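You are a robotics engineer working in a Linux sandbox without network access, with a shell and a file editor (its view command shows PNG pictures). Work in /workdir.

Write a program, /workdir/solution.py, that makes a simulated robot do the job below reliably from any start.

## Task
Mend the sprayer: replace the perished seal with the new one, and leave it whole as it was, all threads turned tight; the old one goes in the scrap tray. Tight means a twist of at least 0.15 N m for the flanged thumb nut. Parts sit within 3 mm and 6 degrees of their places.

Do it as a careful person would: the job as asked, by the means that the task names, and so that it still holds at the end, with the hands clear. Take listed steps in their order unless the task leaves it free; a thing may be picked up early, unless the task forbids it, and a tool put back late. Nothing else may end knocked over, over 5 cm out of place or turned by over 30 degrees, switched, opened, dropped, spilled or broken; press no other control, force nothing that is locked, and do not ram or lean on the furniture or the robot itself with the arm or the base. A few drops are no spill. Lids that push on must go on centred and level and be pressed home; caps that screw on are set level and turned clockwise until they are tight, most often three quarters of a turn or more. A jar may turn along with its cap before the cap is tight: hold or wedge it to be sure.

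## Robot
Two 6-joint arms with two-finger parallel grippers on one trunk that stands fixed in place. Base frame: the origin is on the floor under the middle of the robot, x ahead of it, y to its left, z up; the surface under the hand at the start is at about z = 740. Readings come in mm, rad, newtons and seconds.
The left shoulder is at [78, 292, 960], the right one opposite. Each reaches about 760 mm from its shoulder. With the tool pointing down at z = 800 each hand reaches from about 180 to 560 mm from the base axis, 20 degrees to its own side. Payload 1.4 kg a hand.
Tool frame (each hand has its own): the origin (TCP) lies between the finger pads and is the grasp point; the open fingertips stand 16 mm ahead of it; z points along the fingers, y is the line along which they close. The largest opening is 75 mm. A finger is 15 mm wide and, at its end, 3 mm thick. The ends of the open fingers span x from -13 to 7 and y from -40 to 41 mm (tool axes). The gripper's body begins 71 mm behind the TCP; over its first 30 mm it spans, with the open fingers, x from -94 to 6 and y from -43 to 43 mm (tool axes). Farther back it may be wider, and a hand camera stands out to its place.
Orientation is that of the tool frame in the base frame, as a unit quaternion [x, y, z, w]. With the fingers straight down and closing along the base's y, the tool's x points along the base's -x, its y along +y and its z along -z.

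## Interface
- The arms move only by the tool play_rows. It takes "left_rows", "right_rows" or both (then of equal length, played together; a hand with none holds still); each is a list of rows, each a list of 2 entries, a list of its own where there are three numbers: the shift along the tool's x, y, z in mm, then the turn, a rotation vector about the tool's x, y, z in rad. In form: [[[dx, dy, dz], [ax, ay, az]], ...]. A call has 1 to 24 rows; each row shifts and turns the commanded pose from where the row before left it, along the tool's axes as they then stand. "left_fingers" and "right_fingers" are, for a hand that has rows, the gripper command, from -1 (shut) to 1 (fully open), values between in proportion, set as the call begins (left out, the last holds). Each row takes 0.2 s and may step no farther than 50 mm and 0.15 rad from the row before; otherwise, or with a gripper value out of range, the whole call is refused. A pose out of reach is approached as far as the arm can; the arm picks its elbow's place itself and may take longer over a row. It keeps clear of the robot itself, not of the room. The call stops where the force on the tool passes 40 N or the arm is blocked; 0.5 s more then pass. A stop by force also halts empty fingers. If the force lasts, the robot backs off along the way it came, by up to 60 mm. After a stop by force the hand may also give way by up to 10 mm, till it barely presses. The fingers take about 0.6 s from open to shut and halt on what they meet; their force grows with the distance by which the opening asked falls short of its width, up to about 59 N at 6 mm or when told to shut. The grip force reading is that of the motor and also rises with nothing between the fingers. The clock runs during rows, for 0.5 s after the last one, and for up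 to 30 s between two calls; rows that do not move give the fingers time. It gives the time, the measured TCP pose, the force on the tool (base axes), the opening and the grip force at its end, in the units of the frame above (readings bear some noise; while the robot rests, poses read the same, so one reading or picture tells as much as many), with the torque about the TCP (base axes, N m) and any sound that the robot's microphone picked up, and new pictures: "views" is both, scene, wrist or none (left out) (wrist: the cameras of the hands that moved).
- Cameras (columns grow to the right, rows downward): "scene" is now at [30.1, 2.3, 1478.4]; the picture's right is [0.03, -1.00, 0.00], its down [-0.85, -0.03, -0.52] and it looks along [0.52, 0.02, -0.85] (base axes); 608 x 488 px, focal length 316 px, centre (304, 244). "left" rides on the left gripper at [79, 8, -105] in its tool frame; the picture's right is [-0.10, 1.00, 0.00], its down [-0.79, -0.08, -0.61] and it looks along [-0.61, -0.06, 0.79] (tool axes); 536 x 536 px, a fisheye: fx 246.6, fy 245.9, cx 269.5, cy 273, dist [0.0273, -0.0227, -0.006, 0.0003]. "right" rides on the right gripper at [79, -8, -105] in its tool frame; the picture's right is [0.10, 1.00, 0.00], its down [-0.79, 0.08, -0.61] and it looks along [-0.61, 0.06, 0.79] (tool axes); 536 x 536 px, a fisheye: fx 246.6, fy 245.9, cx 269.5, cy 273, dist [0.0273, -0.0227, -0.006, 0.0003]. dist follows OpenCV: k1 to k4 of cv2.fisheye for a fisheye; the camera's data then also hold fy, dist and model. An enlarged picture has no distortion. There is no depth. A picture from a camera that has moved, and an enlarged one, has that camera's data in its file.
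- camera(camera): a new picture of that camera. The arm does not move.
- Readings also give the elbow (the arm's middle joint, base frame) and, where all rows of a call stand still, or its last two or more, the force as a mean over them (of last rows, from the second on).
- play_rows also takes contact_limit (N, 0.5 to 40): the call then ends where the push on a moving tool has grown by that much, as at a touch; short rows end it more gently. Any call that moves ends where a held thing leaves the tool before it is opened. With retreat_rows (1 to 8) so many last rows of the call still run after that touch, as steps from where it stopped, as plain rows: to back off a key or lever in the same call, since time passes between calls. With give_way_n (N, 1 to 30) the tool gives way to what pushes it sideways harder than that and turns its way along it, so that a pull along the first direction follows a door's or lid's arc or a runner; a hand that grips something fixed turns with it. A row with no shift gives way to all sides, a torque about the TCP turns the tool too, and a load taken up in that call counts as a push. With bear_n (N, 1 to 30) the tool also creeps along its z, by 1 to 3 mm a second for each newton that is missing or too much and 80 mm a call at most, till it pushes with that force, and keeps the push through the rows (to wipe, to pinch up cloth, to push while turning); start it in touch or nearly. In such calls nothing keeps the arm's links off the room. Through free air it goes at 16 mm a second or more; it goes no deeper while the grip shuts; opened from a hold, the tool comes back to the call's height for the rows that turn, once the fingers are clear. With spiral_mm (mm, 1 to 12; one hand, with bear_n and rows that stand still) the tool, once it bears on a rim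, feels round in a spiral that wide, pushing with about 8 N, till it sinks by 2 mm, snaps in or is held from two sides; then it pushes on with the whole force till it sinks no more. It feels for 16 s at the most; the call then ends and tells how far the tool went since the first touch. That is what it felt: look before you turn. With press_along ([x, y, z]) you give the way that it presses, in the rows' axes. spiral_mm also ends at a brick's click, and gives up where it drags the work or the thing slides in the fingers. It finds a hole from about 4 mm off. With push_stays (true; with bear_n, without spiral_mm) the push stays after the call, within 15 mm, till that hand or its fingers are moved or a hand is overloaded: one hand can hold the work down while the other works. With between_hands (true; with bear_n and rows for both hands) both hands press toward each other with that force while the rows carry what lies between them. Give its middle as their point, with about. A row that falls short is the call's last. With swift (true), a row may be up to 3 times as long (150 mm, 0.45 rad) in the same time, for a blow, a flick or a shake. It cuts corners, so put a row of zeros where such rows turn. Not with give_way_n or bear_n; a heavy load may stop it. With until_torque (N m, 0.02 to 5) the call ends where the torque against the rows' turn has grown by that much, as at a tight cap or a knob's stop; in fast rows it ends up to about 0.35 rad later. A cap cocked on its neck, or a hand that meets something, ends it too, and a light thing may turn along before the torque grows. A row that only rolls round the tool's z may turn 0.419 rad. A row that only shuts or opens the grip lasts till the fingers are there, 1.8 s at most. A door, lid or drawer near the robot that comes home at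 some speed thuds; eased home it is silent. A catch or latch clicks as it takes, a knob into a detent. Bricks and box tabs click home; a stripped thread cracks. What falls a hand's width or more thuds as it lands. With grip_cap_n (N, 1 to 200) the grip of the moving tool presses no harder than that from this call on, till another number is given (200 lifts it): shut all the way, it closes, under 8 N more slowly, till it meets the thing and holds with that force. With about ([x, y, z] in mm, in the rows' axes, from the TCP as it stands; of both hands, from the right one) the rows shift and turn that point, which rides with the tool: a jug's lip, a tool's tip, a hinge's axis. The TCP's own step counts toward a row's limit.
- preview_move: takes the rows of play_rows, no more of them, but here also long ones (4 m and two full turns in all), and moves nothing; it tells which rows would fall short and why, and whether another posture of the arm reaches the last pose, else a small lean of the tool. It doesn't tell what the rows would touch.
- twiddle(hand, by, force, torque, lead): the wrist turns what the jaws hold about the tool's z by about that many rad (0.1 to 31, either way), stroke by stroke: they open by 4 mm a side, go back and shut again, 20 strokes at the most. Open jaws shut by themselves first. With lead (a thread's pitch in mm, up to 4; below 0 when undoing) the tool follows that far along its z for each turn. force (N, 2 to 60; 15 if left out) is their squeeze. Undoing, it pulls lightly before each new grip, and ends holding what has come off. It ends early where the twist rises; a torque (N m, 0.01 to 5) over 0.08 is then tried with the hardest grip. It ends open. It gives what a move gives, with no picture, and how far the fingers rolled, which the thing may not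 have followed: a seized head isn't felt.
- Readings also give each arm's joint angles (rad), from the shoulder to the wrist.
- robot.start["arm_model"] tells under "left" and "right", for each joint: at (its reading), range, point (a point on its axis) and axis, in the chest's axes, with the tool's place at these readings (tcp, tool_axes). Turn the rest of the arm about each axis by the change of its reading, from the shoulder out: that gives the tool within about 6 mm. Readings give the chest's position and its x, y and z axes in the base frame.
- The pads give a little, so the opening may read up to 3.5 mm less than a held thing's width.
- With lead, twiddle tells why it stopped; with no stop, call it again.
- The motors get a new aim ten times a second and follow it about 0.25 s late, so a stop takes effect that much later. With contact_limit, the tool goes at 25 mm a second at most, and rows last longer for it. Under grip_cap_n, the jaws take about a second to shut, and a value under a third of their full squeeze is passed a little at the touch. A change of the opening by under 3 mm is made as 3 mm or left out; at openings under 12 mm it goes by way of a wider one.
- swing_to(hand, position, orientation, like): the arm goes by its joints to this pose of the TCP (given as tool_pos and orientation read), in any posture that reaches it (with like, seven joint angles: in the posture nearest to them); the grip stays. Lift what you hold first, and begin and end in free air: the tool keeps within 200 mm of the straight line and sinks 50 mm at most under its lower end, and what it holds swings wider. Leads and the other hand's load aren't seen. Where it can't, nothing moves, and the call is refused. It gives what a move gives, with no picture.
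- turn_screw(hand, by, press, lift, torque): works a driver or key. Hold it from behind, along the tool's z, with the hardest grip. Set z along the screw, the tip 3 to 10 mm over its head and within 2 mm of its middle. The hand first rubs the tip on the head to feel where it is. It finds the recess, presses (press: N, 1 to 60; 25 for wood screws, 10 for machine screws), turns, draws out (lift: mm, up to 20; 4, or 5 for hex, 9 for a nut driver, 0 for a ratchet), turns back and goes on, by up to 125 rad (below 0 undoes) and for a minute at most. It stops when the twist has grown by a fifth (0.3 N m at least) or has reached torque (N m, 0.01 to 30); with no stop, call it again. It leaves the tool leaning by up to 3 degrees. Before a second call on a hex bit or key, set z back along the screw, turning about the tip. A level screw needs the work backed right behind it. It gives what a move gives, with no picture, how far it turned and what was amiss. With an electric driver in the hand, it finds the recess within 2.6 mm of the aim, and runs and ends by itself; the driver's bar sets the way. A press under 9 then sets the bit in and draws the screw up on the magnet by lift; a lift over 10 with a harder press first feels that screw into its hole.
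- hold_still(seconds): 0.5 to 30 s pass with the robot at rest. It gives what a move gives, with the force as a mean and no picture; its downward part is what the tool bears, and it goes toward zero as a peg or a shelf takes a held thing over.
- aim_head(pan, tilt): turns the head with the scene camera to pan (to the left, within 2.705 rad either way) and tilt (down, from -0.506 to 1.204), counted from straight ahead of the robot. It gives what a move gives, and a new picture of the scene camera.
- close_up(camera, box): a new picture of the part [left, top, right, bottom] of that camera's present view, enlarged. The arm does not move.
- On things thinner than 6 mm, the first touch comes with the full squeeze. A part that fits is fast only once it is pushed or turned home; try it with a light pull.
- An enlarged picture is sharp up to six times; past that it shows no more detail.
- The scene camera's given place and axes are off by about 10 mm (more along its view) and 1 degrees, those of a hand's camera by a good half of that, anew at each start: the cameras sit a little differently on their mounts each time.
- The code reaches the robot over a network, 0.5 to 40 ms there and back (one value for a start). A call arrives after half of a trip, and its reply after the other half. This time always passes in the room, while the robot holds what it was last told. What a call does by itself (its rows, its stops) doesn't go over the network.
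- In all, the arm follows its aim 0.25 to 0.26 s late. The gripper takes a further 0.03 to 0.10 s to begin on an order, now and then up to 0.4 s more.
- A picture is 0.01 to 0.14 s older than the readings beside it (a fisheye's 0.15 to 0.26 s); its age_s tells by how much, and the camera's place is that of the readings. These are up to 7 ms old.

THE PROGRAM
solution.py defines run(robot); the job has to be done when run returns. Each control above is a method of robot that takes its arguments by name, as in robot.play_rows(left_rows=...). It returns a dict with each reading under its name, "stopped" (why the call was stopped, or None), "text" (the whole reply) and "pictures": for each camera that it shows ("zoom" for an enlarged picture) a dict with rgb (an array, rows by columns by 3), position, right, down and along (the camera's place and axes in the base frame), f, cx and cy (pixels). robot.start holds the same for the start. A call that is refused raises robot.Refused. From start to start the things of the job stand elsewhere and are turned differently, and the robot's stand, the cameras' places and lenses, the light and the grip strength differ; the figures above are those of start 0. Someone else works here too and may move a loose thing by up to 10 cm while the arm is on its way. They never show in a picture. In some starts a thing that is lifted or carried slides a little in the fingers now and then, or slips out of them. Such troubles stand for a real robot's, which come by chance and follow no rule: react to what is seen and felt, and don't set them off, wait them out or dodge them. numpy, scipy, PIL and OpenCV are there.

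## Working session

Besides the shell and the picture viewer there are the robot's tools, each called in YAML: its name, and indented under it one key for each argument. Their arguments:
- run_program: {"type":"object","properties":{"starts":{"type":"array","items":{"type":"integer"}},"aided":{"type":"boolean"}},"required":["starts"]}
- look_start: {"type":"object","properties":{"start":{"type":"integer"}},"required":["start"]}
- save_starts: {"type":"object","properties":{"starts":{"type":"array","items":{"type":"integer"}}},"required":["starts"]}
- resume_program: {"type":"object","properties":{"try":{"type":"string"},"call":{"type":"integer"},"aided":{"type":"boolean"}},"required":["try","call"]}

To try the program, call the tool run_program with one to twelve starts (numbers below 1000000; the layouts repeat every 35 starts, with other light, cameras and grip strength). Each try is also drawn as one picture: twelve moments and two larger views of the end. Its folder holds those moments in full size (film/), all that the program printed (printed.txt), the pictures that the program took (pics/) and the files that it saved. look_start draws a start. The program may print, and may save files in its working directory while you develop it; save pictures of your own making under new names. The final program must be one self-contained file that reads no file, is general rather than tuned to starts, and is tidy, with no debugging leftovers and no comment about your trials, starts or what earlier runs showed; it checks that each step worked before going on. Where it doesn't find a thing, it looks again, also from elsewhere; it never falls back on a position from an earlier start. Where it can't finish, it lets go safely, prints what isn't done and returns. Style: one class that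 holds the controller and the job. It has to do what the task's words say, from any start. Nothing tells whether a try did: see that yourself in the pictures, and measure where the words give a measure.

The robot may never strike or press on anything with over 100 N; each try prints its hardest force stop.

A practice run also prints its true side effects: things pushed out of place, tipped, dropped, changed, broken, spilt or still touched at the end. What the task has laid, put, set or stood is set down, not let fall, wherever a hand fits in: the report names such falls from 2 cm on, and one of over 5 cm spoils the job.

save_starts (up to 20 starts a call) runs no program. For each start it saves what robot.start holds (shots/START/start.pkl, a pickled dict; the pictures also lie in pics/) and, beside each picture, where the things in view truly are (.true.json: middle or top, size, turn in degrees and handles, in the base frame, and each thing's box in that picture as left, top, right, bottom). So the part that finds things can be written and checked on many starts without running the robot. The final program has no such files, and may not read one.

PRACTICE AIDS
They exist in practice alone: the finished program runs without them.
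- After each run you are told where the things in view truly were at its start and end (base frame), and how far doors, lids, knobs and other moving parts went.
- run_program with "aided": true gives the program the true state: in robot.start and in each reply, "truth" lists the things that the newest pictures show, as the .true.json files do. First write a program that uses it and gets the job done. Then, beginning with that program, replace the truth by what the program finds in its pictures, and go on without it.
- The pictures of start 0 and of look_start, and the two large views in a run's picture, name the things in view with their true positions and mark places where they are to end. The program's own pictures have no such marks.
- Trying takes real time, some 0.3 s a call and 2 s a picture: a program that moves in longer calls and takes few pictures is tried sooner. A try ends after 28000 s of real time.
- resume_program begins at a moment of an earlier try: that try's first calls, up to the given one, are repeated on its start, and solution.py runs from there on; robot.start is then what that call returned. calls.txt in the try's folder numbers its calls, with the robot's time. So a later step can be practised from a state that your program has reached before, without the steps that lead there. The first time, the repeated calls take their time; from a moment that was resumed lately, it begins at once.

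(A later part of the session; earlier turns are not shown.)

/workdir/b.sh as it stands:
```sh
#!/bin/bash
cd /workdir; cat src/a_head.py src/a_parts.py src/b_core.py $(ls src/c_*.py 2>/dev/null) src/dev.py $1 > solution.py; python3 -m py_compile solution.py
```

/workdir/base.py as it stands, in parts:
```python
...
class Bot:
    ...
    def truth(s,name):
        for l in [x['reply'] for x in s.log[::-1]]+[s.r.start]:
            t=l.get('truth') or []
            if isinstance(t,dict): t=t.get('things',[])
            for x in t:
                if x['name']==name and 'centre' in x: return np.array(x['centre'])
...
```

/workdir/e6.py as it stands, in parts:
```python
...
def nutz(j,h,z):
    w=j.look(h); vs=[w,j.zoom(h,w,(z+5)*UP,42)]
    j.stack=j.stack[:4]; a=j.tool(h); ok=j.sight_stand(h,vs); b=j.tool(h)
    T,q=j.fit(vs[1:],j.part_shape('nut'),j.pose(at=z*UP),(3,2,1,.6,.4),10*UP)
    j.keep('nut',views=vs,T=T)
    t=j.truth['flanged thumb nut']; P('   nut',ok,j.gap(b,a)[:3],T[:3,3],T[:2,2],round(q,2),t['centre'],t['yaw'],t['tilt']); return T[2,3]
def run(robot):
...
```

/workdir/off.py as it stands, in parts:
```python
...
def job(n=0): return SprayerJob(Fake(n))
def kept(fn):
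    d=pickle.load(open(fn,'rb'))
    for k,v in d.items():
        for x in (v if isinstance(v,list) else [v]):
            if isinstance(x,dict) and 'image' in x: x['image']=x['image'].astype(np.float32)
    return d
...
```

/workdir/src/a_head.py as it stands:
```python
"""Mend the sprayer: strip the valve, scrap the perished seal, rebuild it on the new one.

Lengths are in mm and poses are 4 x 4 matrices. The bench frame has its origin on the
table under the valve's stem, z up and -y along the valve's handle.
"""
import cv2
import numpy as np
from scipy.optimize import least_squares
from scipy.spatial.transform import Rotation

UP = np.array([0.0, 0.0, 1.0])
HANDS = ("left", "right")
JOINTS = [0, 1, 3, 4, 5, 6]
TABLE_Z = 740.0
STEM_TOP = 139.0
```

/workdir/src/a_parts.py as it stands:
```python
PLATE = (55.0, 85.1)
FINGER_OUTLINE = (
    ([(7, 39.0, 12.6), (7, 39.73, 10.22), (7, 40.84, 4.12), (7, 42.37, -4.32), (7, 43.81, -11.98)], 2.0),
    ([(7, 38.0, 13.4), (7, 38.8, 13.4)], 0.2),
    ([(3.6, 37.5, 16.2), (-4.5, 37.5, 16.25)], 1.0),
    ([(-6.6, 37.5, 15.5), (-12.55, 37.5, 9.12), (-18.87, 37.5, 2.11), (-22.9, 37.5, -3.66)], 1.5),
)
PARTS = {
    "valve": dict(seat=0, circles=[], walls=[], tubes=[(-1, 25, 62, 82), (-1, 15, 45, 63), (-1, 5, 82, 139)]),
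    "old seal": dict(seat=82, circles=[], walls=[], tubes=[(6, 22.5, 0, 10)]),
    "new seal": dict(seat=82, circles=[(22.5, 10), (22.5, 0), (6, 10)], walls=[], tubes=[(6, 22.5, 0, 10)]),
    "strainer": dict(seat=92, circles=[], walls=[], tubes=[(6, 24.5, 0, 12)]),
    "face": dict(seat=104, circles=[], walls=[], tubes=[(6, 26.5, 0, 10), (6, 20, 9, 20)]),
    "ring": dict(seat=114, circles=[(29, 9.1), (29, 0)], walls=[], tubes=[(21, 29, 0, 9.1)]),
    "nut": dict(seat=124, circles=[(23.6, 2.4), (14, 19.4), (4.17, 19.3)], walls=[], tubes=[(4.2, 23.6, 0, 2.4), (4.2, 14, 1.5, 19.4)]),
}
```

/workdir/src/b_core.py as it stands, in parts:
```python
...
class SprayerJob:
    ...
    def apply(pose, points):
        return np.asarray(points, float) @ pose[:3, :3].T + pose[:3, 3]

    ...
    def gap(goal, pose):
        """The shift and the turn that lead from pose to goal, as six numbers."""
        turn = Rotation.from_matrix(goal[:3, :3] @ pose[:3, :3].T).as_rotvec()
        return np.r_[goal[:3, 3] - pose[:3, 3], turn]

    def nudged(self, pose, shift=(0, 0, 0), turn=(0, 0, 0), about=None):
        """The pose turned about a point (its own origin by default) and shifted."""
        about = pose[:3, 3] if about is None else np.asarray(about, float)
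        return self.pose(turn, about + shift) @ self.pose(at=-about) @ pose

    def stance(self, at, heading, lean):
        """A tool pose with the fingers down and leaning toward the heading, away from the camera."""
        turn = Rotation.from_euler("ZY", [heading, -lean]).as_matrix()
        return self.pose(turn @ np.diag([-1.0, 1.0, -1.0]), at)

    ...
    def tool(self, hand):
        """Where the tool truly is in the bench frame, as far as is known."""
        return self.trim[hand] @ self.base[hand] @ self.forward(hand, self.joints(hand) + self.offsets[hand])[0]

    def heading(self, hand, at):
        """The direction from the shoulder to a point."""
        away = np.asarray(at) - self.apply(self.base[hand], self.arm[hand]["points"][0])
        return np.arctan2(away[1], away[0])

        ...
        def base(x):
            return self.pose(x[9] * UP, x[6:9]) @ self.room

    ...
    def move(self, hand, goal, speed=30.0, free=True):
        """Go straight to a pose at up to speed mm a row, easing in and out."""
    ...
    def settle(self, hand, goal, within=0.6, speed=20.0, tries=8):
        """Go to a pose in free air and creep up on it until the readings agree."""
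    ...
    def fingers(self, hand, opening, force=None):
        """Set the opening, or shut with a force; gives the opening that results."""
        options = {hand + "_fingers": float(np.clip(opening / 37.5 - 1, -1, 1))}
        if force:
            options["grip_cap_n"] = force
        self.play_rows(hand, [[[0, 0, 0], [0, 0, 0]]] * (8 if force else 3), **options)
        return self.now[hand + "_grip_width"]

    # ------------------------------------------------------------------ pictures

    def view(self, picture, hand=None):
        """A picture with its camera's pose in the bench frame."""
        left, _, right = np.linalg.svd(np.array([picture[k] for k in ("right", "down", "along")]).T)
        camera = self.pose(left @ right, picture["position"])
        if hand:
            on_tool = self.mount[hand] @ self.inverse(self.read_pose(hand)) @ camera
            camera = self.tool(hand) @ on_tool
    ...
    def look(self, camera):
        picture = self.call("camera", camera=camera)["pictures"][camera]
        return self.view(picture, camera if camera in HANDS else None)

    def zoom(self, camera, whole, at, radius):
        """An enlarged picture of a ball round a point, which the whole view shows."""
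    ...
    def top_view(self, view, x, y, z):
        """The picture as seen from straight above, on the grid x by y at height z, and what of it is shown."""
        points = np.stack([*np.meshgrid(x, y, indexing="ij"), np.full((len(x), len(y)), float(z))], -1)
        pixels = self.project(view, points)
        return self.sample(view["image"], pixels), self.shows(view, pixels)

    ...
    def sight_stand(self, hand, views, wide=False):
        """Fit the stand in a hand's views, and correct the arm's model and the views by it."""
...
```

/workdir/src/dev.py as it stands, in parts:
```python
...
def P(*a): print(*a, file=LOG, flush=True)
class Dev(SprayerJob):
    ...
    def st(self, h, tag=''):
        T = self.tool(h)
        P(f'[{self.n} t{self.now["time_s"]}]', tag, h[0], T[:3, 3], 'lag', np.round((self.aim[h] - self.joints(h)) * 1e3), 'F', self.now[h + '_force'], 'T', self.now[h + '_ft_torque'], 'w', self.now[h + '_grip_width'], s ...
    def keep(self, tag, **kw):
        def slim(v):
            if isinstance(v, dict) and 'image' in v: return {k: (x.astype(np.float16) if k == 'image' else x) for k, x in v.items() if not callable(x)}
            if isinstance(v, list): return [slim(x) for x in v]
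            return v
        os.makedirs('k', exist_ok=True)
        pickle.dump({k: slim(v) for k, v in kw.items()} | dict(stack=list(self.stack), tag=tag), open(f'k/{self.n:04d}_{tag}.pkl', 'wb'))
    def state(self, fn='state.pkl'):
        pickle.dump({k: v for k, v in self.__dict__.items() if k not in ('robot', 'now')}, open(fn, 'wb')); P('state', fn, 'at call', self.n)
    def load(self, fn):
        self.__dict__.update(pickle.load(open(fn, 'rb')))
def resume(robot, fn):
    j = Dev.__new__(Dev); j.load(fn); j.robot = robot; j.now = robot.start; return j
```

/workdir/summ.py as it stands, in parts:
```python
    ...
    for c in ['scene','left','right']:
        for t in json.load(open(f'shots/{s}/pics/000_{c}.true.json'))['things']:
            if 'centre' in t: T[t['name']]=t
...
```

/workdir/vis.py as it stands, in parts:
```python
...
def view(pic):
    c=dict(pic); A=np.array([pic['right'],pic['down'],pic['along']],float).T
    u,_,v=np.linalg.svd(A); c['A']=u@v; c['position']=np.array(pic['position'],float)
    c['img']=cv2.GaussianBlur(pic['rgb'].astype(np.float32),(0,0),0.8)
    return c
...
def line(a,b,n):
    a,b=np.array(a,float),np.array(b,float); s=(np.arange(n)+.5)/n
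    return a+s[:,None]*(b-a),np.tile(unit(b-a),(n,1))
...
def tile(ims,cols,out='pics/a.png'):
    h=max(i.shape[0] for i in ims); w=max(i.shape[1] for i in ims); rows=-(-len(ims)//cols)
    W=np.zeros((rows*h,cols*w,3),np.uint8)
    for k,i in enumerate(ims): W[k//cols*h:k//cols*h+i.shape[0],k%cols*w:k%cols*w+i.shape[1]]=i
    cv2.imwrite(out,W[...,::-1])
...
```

View /workdir/pics/a.png

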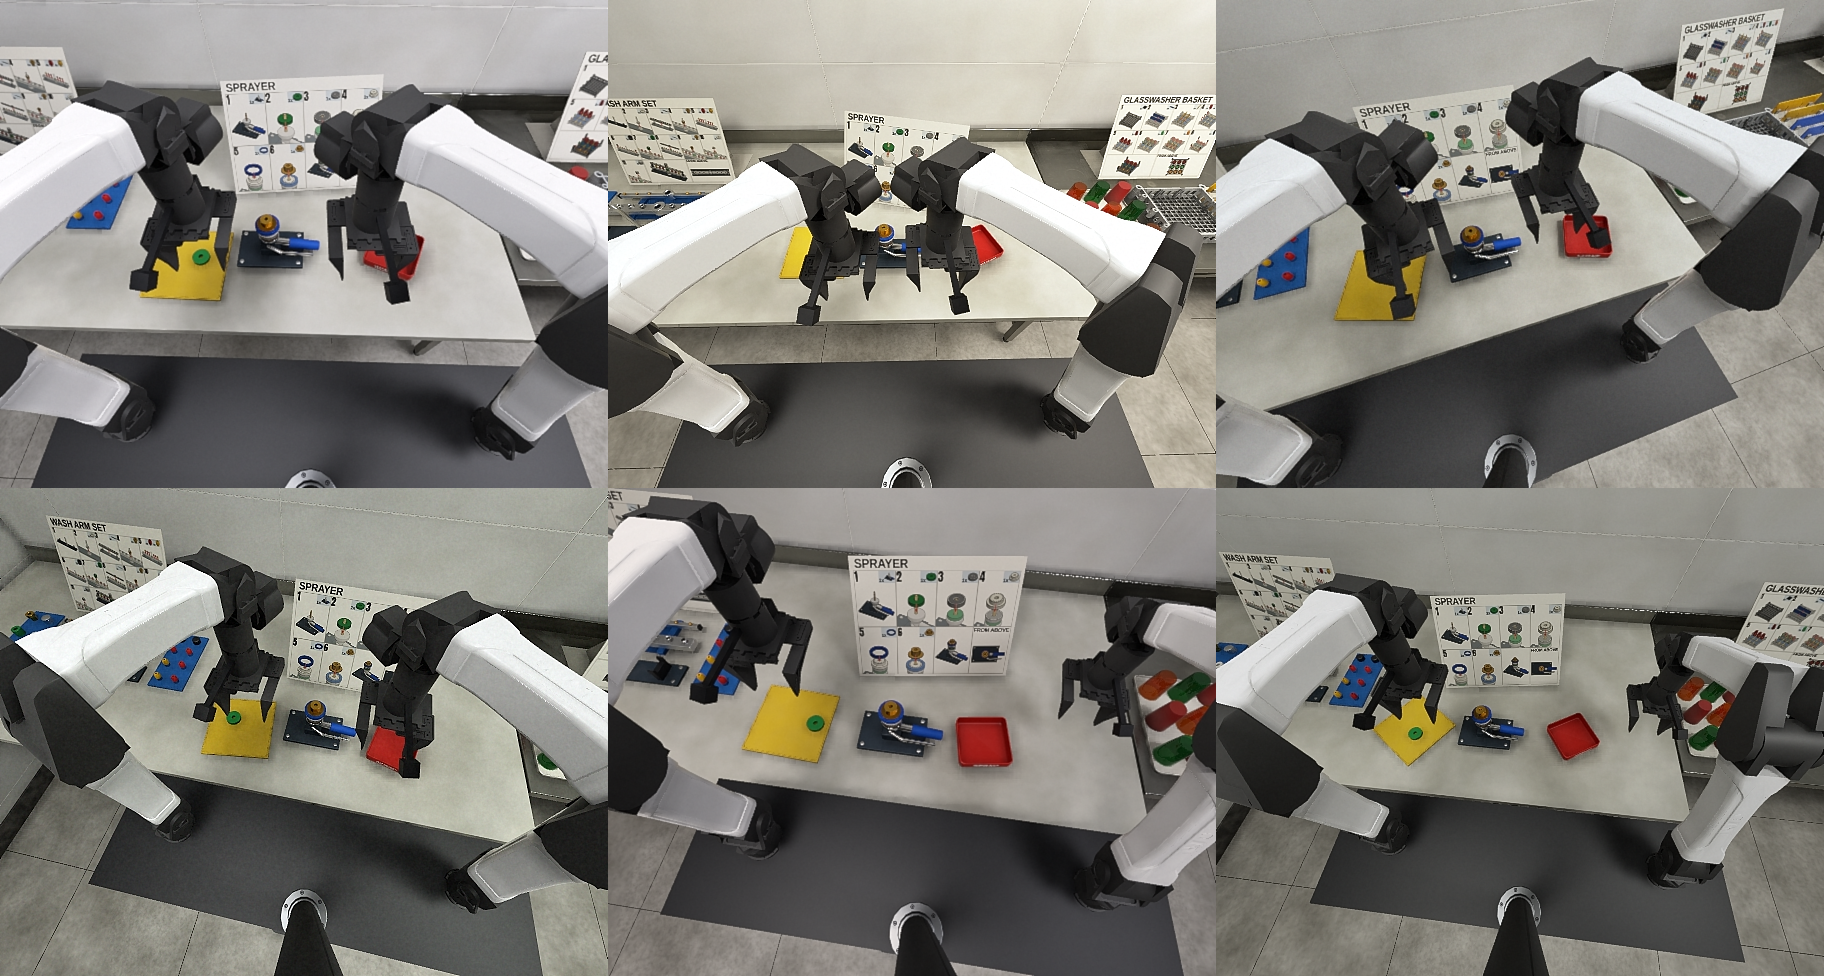

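```bash
cd /workdir; cat > t20.py <<'E'
from off import *
ims=[]
for s in range(35):
    j=job(s); j.room=j.base['left']; v=j.view(j.now['pictures']['scene'])
    T={t['name']:t for c in ['scene','left','right'] for t in json.load(open(f'shots/{s}/pics/000_{c}.true.json'))['things'] if 'centre' in t}
    c=T['flanged thumb nut']['centre']
    x=c[0]+np.arange(300,-300,-4.); y=c[1]+np.arange(450,-450,-4.)
    im,ok=j.top_view(v,x,y,0); im=np.ascontiguousarray(im.astype(np.uint8))
    for xx in (-150,-200): cv2.line(im,(0,int((300-xx)/4)),(20,int((300-xx)/4)),(255,0,255)); cv2.line(im,(100,int((300-xx)/4)),(125,int((300-xx)/4)),(255,0,255))
    cv2.putText(im,str(s),(2,12),0,.45,(255,0,0)); ims.append(im)
tile(ims,7)
E
python3 t20.py; grep -n "def tile" -A12 vis.py
```

```text
93:def tile(ims,cols,out='pics/a.png'):
94-    h=max(i.shape[0] for i in ims); w=max(i.shape[1] for i in ims); rows=-(-len(ims)//cols)
95-    W=np.zeros((rows*h,cols*w,3),np.uint8)
96-    for k,i in enumerate(ims): W[k//cols*h:k//cols*h+i.shape[0],k%cols*w:k%cols*w+i.shape[1]]=i
97-    cv2.imwrite(out,W[...,::-1])
98-def pack(E,eye,tubes,boxes=()):
99-    P=np.vstack([e[0] for e in E]); T=np.vstack([e[1] for e in E]); ID=np.concatenate([np.full(len(e[0]),i) for i,e in enumerate(E)])
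100-    if tubes is None: return P,T,ID
101-    ok=~hidden(P,eye,tubes,boxes); return P[ok],T[ok],ID[ok]
102-def tensor(c,sigma):
103-    im=np.sqrt(c['img']+10); gx=cv2.Sobel(im,cv2.CV_32F,1,0)/8; gy=cv2.Sobel(im,cv2.CV_32F,0,1)/8
104-    xx,xy,yy=(gx*gx).mean(2),(gx*gy).mean(2),(gy*gy).mean(2); n=xx+yy+0.25**2
105-    return cv2.GaussianBlur(np.dstack([(xx-yy)/n,2*xy/n]),(0,0),sigma)
```

View /workdir/pics/a.png

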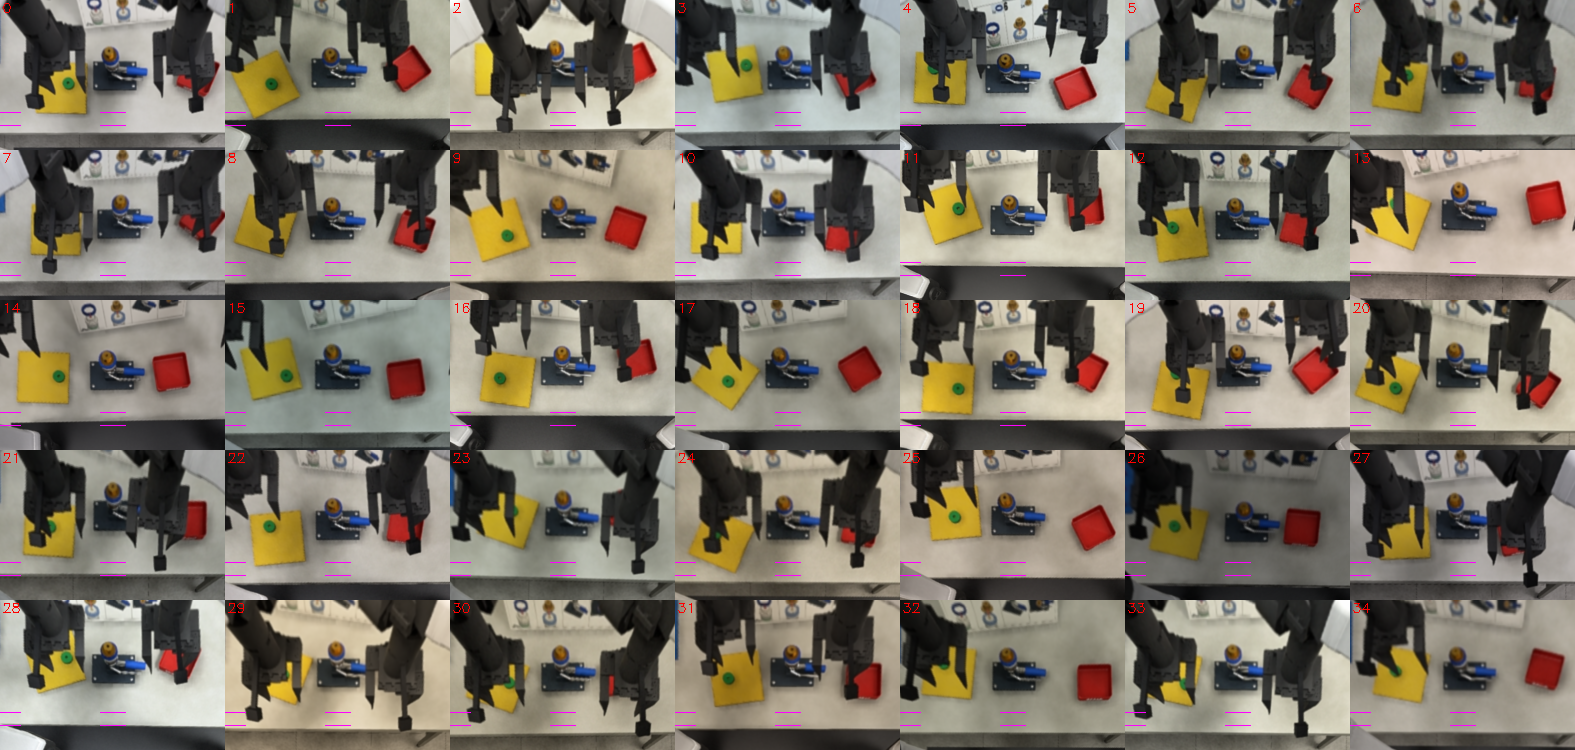

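```bash
cd /workdir; cat > e7.py <<'E'
def gp(j,at,az,lean):
    T=j.stance((0,0,0),az,lean)
    return j.nudged(T,np.asarray(at,float)+UP*(3.2*np.cos(lean)+3.6*np.sin(lean))-j.apply(T,(1,0,13)))
def shot(j,h,tag,at,r=45,sight=True):
    w=j.look(h); vs=[w,j.zoom(h,w,np.asarray(at,float),r)]; a=j.tool(h)
    ok=sight and j.sight_stand(h,vs); P('   shot',tag,ok,j.gap(j.tool(h),a)*[1,1,1,57,57,57])
    j.keep(tag,views=vs,tool=j.tool(h),truth=dict(j.truth),room=j.room)
def park(j,h,name,tip,spot,lean):
    P0=j.apply(j.tool(h),(1,0,13)); a=-1.2
    j.move(h,gp(j,(spot[0],spot[1],165+tip),a,lean)); j.move(h,gp(j,(spot[0],spot[1],40+tip),a,lean))
    shot(j,h,name+'_over',(spot[0],spot[1],45))
    j.settle(h,gp(j,(spot[0],spot[1],8+tip),a,lean),1.5); j.st(h,'above')
    for z in (3,0,-3,-6):
        j.move(h,gp(j,(spot[0],spot[1],z+tip),a,lean),4,False); j.st(h,f'down {z}')
    j.move(h,gp(j,(spot[0],spot[1],tip),a,lean),4,False)
    j.fingers(h,75); j.move(h,gp(j,(spot[0],spot[1],45),a,lean),15); shot(j,h,name+'_lying',(spot[0],spot[1],8))
    j.move(h,gp(j,(spot[0],spot[1],175),a,lean))
def run(robot):
    j=resume(robot,'/workdir/runs/011_start14/state.pkl'); h='left'; az=j.heading(h,[0,0,0]); lean=0.18
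    j.stack=j.stack[:4]
    j.move(h,gp(j,(0,0,160),az+1.6,lean),10); j.move(h,gp(j,(0,0,160),az,lean)); shot(j,h,'nut_held',(0,0,150))
    park(j,h,'nut',7,(-110,60),lean)
    for name,seat,tip,f,y in (('ring',114,2,8,-10),('face',104,12,12,-80),('strainer',92,2,10,-150),('old seal',82,2,15,None)):
        j.move(h,gp(j,(0,0,175),az,lean)); shot(j,h,name+'_high',(0,0,seat+10))
        j.settle(h,gp(j,(0,0,seat+30),az,lean),1); shot(j,h,name+'_on',(0,0,seat+10))
        j.settle(h,gp(j,(0,0,seat+tip),az,lean),0.8,10); j.st(h,name+' at'); j.state(name.replace(' ','')+'.pkl')
        j.fingers(h,0,f); j.st(h,'grip'); T0=j.tool(h)
        for dz in (4,8,14,22,32):
            j.move(h,j.nudged(T0,dz*UP),5,False); j.st(h,f'lift {dz}')
            if j.tool(h)[2,3]-T0[2,3]>8: break
        j.stack=j.stack[:-1]
        j.move(h,gp(j,(0,0,150+tip),az,lean),10,False); j.st(h,'up'); shot(j,h,name+'_held',(0,0,148))
        P({k:(v['centre'],v['tilt']) for k,v in j.truth.items() if k!='leaflet'})
        park(j,h,name,tip,(-110,y) if y else (-85,120),lean)
    j.move(h,gp(j,(0,0,175),az,lean)); shot(j,h,'bare_high',(0,0,100))
    j.settle(h,gp(j,(0,0,140),az+.8,.4),1); shot(j,h,'bare_low',(0,0,105))
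    j.move(h,gp(j,(0,0,175),az,lean))
    j.state()
E
./b.sh e7.py
```

```text
(no output)
```

resume_program:
  try: "runs/011_start14"
  call: 174
  aided: true

```text
start 14: the program ran to its end; ended at 474 s after 152 calls; force stops 0; side effects: none; picture: runs/012_start14/film.png
truly, at the start (base frame, mm): new seal middle [362.0, 316.0, 753.0], turned -51.0 degrees; gauze strainer middle [365.0, 111.0, 838.0], turned -90.0 degrees; spray face middle [365.0, 111.0, 854.0], turned -90.0 degrees; bumper ring middle [365.0, 111.0, 859.0], turned -90.0 degrees; flanged thumb nut middle [365.0, 111.0, 874.0], turned -90.0 degrees; perished seal middle [365.0, 111.0, 827.0], turned -90.0 degrees; scrap tray top [370.0, -119.0, 744.0], turned 98.0 degrees; scrap tray middle [370.0, -119.0, 755.0], turned -82.0 degrees; yellow spares board middle [364.0, 380.0, 744.0], turned -93.0 degrees; green water glass middle [402.0, -584.0, 784.0], turned 90.0 degrees; red coffee beaker middle [500.0, -584.0, 782.0], turned 90.0 degrees; spray valve stand middle [365.0, 90.0, 809.0], turned -90.0 degrees; amber water glass middle [598.0, -584.0, 781.0], turned 90.0 degrees; red coffee beaker middle [402.0, -664.0, 782.0], turned 90.0 degrees; white drip tray middle [500.0, -664.0, 746.0], turned -90.0 degrees; wash jet middle [452.0, 600.0, 763.0], turned 90.0 degrees
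truly, at the end (base frame, mm): new seal middle [362.0, 316.0, 753.0], turned -51.0 degrees; gauze strainer middle [256.0, -39.0, 746.0], turned -124.0 degrees; spray face middle [256.0, 32.0, 750.0], turned -139.0 degrees; bumper ring middle [258.0, 100.0, 745.0], turned -125.0 degrees; flanged thumb nut middle [256.0, 167.0, 750.0], turned 161.0 degrees; perished seal middle [280.0, 231.0, 745.0], turned -128.0 degrees; scrap tray top [370.0, -119.0, 744.0], turned 98.0 degrees; spray valve stand middle [365.0, 90.0, 809.0], turned -90.0 degrees; scrap tray middle [370.0, -119.0, 755.0], turned -82.0 degrees; green water glass middle [402.0, -584.0, 784.0], turned 90.0 degrees; leaflet middle [659.0, 42.0, 873.0], turned -81.0 degrees; yellow spares board middle [364.0, 380.0, 744.0], turned -93.0 degrees; red coffee beaker middle [500.0, -584.0, 782.0], turned 90.0 degrees; red coffee beaker middle [402.0, -664.0, 782.0], turned 90.0 degrees; amber water glass middle [598.0, -584.0, 781.0], turned 90.0 degrees; white drip tray middle [500.0, -664.0, 746.0], turned -90.0 degrees
```

```bash
cd /workdir; cut -c1-200 runs/012_start14/dbg.txt | grep -v "^{"; ls runs/012_start14/k
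```

```text
   shot nut_held True [0.12 3.27 0.14 0.01 0.01 0.02]
   shot nut_over False [0. 0. 0. 0. 0. 0.]
[188 t296.1] above l [-111.08   60.64   32.  ] lag [ -8.   7.  -4. -12.  -5.  -8.] F [0.1, 0.3, -0.4] T [0.06, 0.06, 0.01] w 27.0 24.1
[189 t297.4] down 3 l [-111.11   62.     26.47] lag [-5. 16.  1. -6. -3. -7.] F [-0.1, -0.4, -0.2] T [0.03, 0.02, 0.0] w 27.0 23.8
[190 t298.3] down 0 l [-110.     60.49   24.6 ] lag [ -6.  16.  -6. -12.  -4.  -6.] F [-0.3, 0.4, 0.1] T [0.0, 0.01, 0.02] w 27.0 24.5
[191 t299.4] down -3 l [-108.66   60.     23.32] lag [ -6.  23.   5. -15.  -4.  -5.] F [-0.3, -0.1, 1.9] T [0.0, 0.01, 0.03] w 27.0 24.0
[192 t300.8] down -6 l [-108.46   59.89   22.66] lag [ -5.  31.  12. -27.  -4.  -5.] F [-0.7, 1.0, 5.9] T [-0.08, 0.14, 0.0] w 27.0 24.0
   shot nut_lying False [0. 0. 0. 0. 0. 0.]
   shot ring_high False [0. 0. 0. 0. 0. 0.]
   shot ring_on False [0. 0. 0. 0. 0. 0.]
[206 t321.9] ring at l [ -0.53   0.57 132.56] lag [ -4.  14.  11. -12.  -1.  -5.] F [0.2, 0.0, 0.5] T [-0.01, 0.01, -0.01] w 74.8 0.1
state ring.pkl at call 206
[207 t325.2] grip l [ -0.48   0.66 132.71] lag [ -4.  14.  10. -12.  -2.  -5.] F [-0.4, 0.4, 0.8] T [0.01, 0.0, 0.01] w 57.2 10.5
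[208 t326.3] lift 4 l [ -0.44   1.25 134.79] lag [-3. -8. -9.  3. -1. -2.] F [-0.6, 0.0, -0.5] T [-0.03, -0.01, -0.01] w 57.2 10.6
[209 t327.6] lift 8 l [  0.23   0.44 139.  ] lag [-4. -9. -6.  3. -1. -0.] F [0.0, -0.6, -0.9] T [-0.01, -0.03, -0.03] w 57.2 11.0
[210 t329.2] lift 14 l [  0.64   0.26 144.9 ] lag [ -4. -14.   1.  -3.  -3.  -0.] F [0.1, -0.2, -0.9] T [-0.01, -0.02, -0.01] w 57.2 10.5
[211 t330.9] up l [  0.03   0.49 168.54] lag [ -3. -11.   3.  -6.  -4.  -1.] F [-1.5, 1.4, -0.8] T [-0.02, -0.03, -0.01] w 45.2 1.8
   shot ring_held True [-1.96 -1.26 -2.51  0.04 -0.02 -0.  ]
   shot ring_over False [0. 0. 0. 0. 0. 0.]
[219 t339.9] above l [-109.83   -9.45   26.36] lag [-2.  2. -4. -1. -5. -4.] F [0.0, 1.0, -0.7] T [0.04, -0.02, 0.01] w 38.5 5.5
[220 t341.1] down 3 l [-110.76   -7.64   21.87] lag [ -3.  17.   3. -11.  -5.  -3.] F [-0.9, 1.4, 4.0] T [-0.03, 0.06, 0.01] w 38.8 6.9
[221 t342.2] down 0 l [-110.85   -7.8    21.79] lag [ -3.  25.   0. -24.  -7.  -1.] F [-1.0, 2.1, 4.4] T [-0.03, 0.1, -0.02] w 38.8 6.3
[222 t343.5] down -3 l [-110.45   -7.51   21.12] lag [ -0.  33.   9. -32.  -6.  -1.] F [-1.2, -0.3, 6.6] T [0.03, -0.08, -0.01] w 38.8 6.7
[223 t345.2] down -6 l [-110.61   -7.63   21.07] lag [  1.  43.  14. -45.  -2.  -1.] F [-1.5, 2.1, 9.6] T [-0.04, -0.04, -0.01] w 38.8 6.5
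   shot ring_lying True [ 2.05  1.61  2.31  0.02  0.02 -0.01]
   shot face_high True [-0.99 -1.46 -0.32 -0.05  0.03 -0.03]
   shot face_on True [ 0.06  0.56  0.11  0.01 -0.    0.  ]
[236 t358.4] face at l [ -1.15   0.37 132.52] lag [ -3.   9.  18. -19.  -3.  -0.] F [-0.2, 0.5, 0.4] T [0.01, 0.03, -0.01] w 74.8 0.0
state face.pkl at call 236
  STOPPED 237 play_rows stopped in row 1 (left hand): the held thing left the tool; the commanded pose is now the measured one
[237 t361.1] grip l [ -1.77   0.8  131.39] lag [0. 0. 0. 0. 0. 0.] F [-3.2, 2.2, 0.2] T [0.02, -0.01, 0.05] w 39.0 9.5
[238 t362.2] lift 4 l [ -1.46   0.73 133.93] lag [ -3. -12.  -8.   4.  -3.  -2.] F [0.5, 0.2, -0.4] T [0.01, 0.0, 0.04] w 39.0 8.0
[239 t363.6] lift 8 l [ -1.56   0.91 137.19] lag [ -1. -17.  -4.  -0.  -1.  -1.] F [-0.9, 0.2, -1.8] T [-0.01, 0.0, -0.01] w 39.0 8.6
[240 t365.1] lift 14 l [ -1.63   1.25 142.63] lag [  0. -17.  -6.   2.   3.   2.] F [0.3, -0.2, -1.9] T [-0.03, -0.01, 0.04] w 39.0 8.5
[241 t367.3] up l [ -1.6    1.1  176.31] lag [ -0. -16.  -7.  -1.   4.  -1.] F [-2.8, 0.4, -1.2] T [-0.08, -0.02, 0.0] w 39.0 8.5
   shot face_held True [-0.63  1.37 -1.34 -0.02 -0.02  0.04]
   shot face_over True [ 3.02 -0.8   0.64  0.03  0.03  0.02]
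[248 t374.4] above l [-110.72  -79.23   35.53] lag [  2.   5.  12. -11.   6.   4.] F [-0.2, 0.8, -0.5] T [0.02, 0.04, 0.0] w 39.0 8.9
[249 t375.6] down 3 l [-110.58  -77.7    31.14] lag [ 1. 11.  3. -5.  5.  0.] F [-0.2, -0.1, 0.2] T [0.02, 0.0, -0.01] w 39.0 8.5
[250 t376.5] down 0 l [-109.85  -79.94   29.23] lag [  2.   9. -11.  -6.   6.   0.] F [-0.4, 0.4, -0.3] T [0.02, 0.01, -0.05] w 39.0 8.7
[251 t377.6] down -3 l [-109.17  -79.8    27.01] lag [ 1. 15.  3. -2.  2. -3.] F [0.2, -0.8, 1.7] T [0.05, 0.04, -0.03] w 39.0 8.5
[252 t378.7] down -6 l [-109.63  -80.29   27.02] lag [  1.  23. -12.  -5.   1.  -4.] F [-0.2, 1.0, 1.6] T [0.03, 0.07, 0.0] w 39.0 8.9
   shot face_lying True [-0.08  0.3  -1.73 -0.04 -0.05 -0.03]
   shot strainer_high True [-4.41 -1.14  1.4   0.01 -0.06 -0.02]
   shot strainer_on True [ 2.04  0.28  1.15 -0.   -0.01 -0.  ]
[265 t392.6] strainer at l [ -1.31   0.85 111.03] lag [ 2. 16.  2. -4. -1.  3.] F [1.5, -0.8, 0.3] T [0.03, 0.05, -0.02] w 75.0 0.1
state strainer.pkl at call 265
[266 t396.5] grip l [ -3.13   1.72 107.51] lag [ 3.  9. -3. -3.  2.  2.] F [0.8, -0.7, 0.2] T [0.01, 0.04, 0.02] w 48.2 13.0
[267 t397.6] lift 4 l [ -3.27   2.01 110.66] lag [  1. -13.  -9.   2.  -0.  -1.] F [-0.8, -0.2, -1.2] T [-0.02, -0.03, -0.02] w 48.2 12.8
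[268 t398.8] lift 8 l [ -3.44   1.8  114.04] lag [  0. -12. -15.   9.   0.  -1.] F [0.3, -1.3, -1.2] T [-0.01, 0.01, -0.03] w 48.2 13.2
[269 t400.3] lift 14 l [ -2.61   1.56 122.08] lag [  1. -10.  -9.   3.   2.  -1.] F [0.8, -0.8, -0.9] T [-0.02, 0.0, 0.0] w 48.2 13.1
[270 t402.8] up l [ -1.36   1.37 167.79] lag [  1.  -7. -19.  11.   4.  -1.] F [0.0, -0.5, -1.6] T [0.01, 0.02, -0.03] w 48.2 12.9
   shot strainer_held True [ 0.96  0.86 -0.48 -0.01  0.01  0.01]
   shot strainer_over True [-0.17 -0.13 -2.2   0.02 -0.   -0.03]
[277 t410.0] above l [-111.04 -149.05   26.84] lag [ 1. 11.  5. -8.  8.  0.] F [0.6, 0.2, 0.5] T [0.02, -0.02, -0.01] w 48.0 11.9
[278 t411.4] down 3 l [-111.86 -147.21   19.38] lag [-1.  9. -3. -2.  5. -2.] F [-1.5, 1.8, -0.4] T [-0.02, 0.01, -0.01] w 48.0 12.7
[279 t412.3] down 0 l [-109.78 -149.99   18.97] lag [ 0. 12. -7. -3.  2. -2.] F [0.5, 0.1, 0.3] T [0.01, -0.03, 0.0] w 48.0 12.2
[280 t413.4] down -3 l [-110.64 -149.36   15.8 ] lag [-0. 13. -0. -2.  4. -1.] F [-0.3, -0.3, 0.0] T [0.02, 0.02, -0.02] w 48.0 12.1
[281 t414.3] down -6 l [-110.22 -149.29   15.9 ] lag [-0. 21. -6. -9.  0. -2.] F [-0.1, 1.0, 2.7] T [-0.05, 0.13, -0.01] w 48.0 13.0
   shot strainer_lying True [ 1.    0.87 -1.71  0.04 -0.02  0.01]
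   shot old seal_high True [-2.66 -2.79  3.74  0.    0.03 -0.01]
   shot old seal_on True [ 1.32  0.7   1.22 -0.    0.01  0.01]
[295 t431.0] old seal at l [ -1.56   1.19 100.39] lag [-1. 15. -8. -2. -2. -2.] F [0.2, 1.1, 0.4] T [-0.01, -0.01, 0.01] w 75.0 0.0
state oldseal.pkl at call 295
[296 t435.6] grip l [ -1.44   0.89 100.38] lag [-1. 15. -8. -0.  0. -0.] F [-1.3, 0.8, 0.8] T [0.04, -0.03, -0.02] w 43.2 12.4
[297 t436.7] lift 4 l [ -1.26   0.07 105.62] lag [ -2.  -7. -10.   3.  -1.  -3.] F [0.3, -1.3, -1.1] T [0.01, -0.01, 0.02] w 43.2 12.2
[298 t437.6] lift 8 l [ -2.08   1.37 106.88] lag [ -2.  -6. -15.   7.  -3.  -5.] F [-2.0, 0.7, -0.8] T [-0.02, -0.04, 0.02] w 43.2 11.8
[299 t439.1] lift 14 l [ -1.24   0.84 114.67] lag [  0.  -9. -11.   4.  -0.  -3.] F [0.1, -1.1, -0.9] T [0.01, -0.03, 0.01] w 43.2 12.5
[300 t441.8] up l [ -2.42   0.68 168.44] lag [ -1.  -3. -23.  12.   5.  -1.] F [0.4, 0.3, -0.4] T [0.01, 0.04, -0.03] w 43.2 12.8
   shot old seal_held True [ 0.73  0.84 -1.19  0.01  0.01  0.01]
   shot old seal_over True [-0.23 -0.09  0.13  0.01 -0.05 -0.  ]
[308 t449.9] above l [-86.25 121.26  26.51] lag [ -5.  -2.  -2. -11.  -5.  -8.] F [0.1, -0.2, -1.4] T [-0.02, 0.02, 0.01] w 43.2 12.4
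[309 t451.2] down 3 l [-85.98 121.22  21.74] lag [ -4.  15.   3. -13.  -4.  -6.] F [-0.3, 0.3, 0.4] T [0.02, 0.01, 0.02] w 43.2 12.1
[310 t452.2] down 0 l [-86.29 121.57  18.29] lag [ -2.  14.   1. -11.  -4.  -7.] F [0.2, -0.9, -0.2] T [0.01, 0.02, -0.03] w 43.2 12.4
[311 t453.1] down -3 l [-86.73 121.52  15.97] lag [ -3.  15.   2. -19.  -4.  -6.] F [-0.2, -1.0, 0.3] T [0.02, 0.01, 0.01] w 43.2 12.2
[312 t454.2] down -6 l [-86.73 121.68  15.74] lag [ -3.  27.   5. -31.  -3.  -4.] F [-1.9, 0.2, 7.4] T [-0.08, 0.13, -0.05] w 43.2 12.0
   shot old seal_lying False [0. 0. 0. 0. 0. 0.]
   shot bare_high True [ 0.48 -0.58  0.43  0.02  0.03  0.02]
   shot bare_low True [-0.88 -1.67 -0.36 -0.04 -0.   -0.01]
state state.pkl at call 326
0179_nut_held.pkl
0183_nut_over.pkl
0197_nut_lying.pkl
0201_ring_high.pkl
0205_ring_on.pkl
0213_ring_held.pkl
0217_ring_over.pkl
0228_ring_lying.pkl
0232_face_high.pkl
0235_face_on.pkl
0243_face_held.pkl
0247_face_over.pkl
0257_face_lying.pkl
0261_strainer_high.pkl
0264_strainer_on.pkl
0272_strainer_held.pkl
0276_strainer_over.pkl
0286_strainer_lying.pkl
0290_old seal_high.pkl
0293_old seal_on.pkl
0302_old seal_held.pkl
0306_old seal_over.pkl
0317_old seal_lying.pkl
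0321_bare_high.pkl
0325_bare_low.pkl
```

```bash
cd /workdir; cat > t21.py <<'E'
from off import *
import sys
ims=[]
for f in sys.argv[2:]:
    for fn in sorted(glob.glob(f)):
        d=kept(fn); im=np.ascontiguousarray(np.clip(d['views'][-1]['image'],0,255).astype(np.uint8)); cv2.putText(im,d['tag'],(5,20),0,.6,(255,0,255),2); ims.append(im)
tile(ims,int(sys.argv[1]))
E
python3 t21.py 3 'runs/012_start14/k/*nut*' 'runs/012_start14/k/*ring_on*' 'runs/012_start14/k/*ring_held*' 'runs/012_start14/k/*ring_over*'  'runs/012_start14/k/*ring_lying*' 'runs/012_start14/k/*face_on*' 'runs/012_start14/k/*face_held*'
```

```text
(no output)
```

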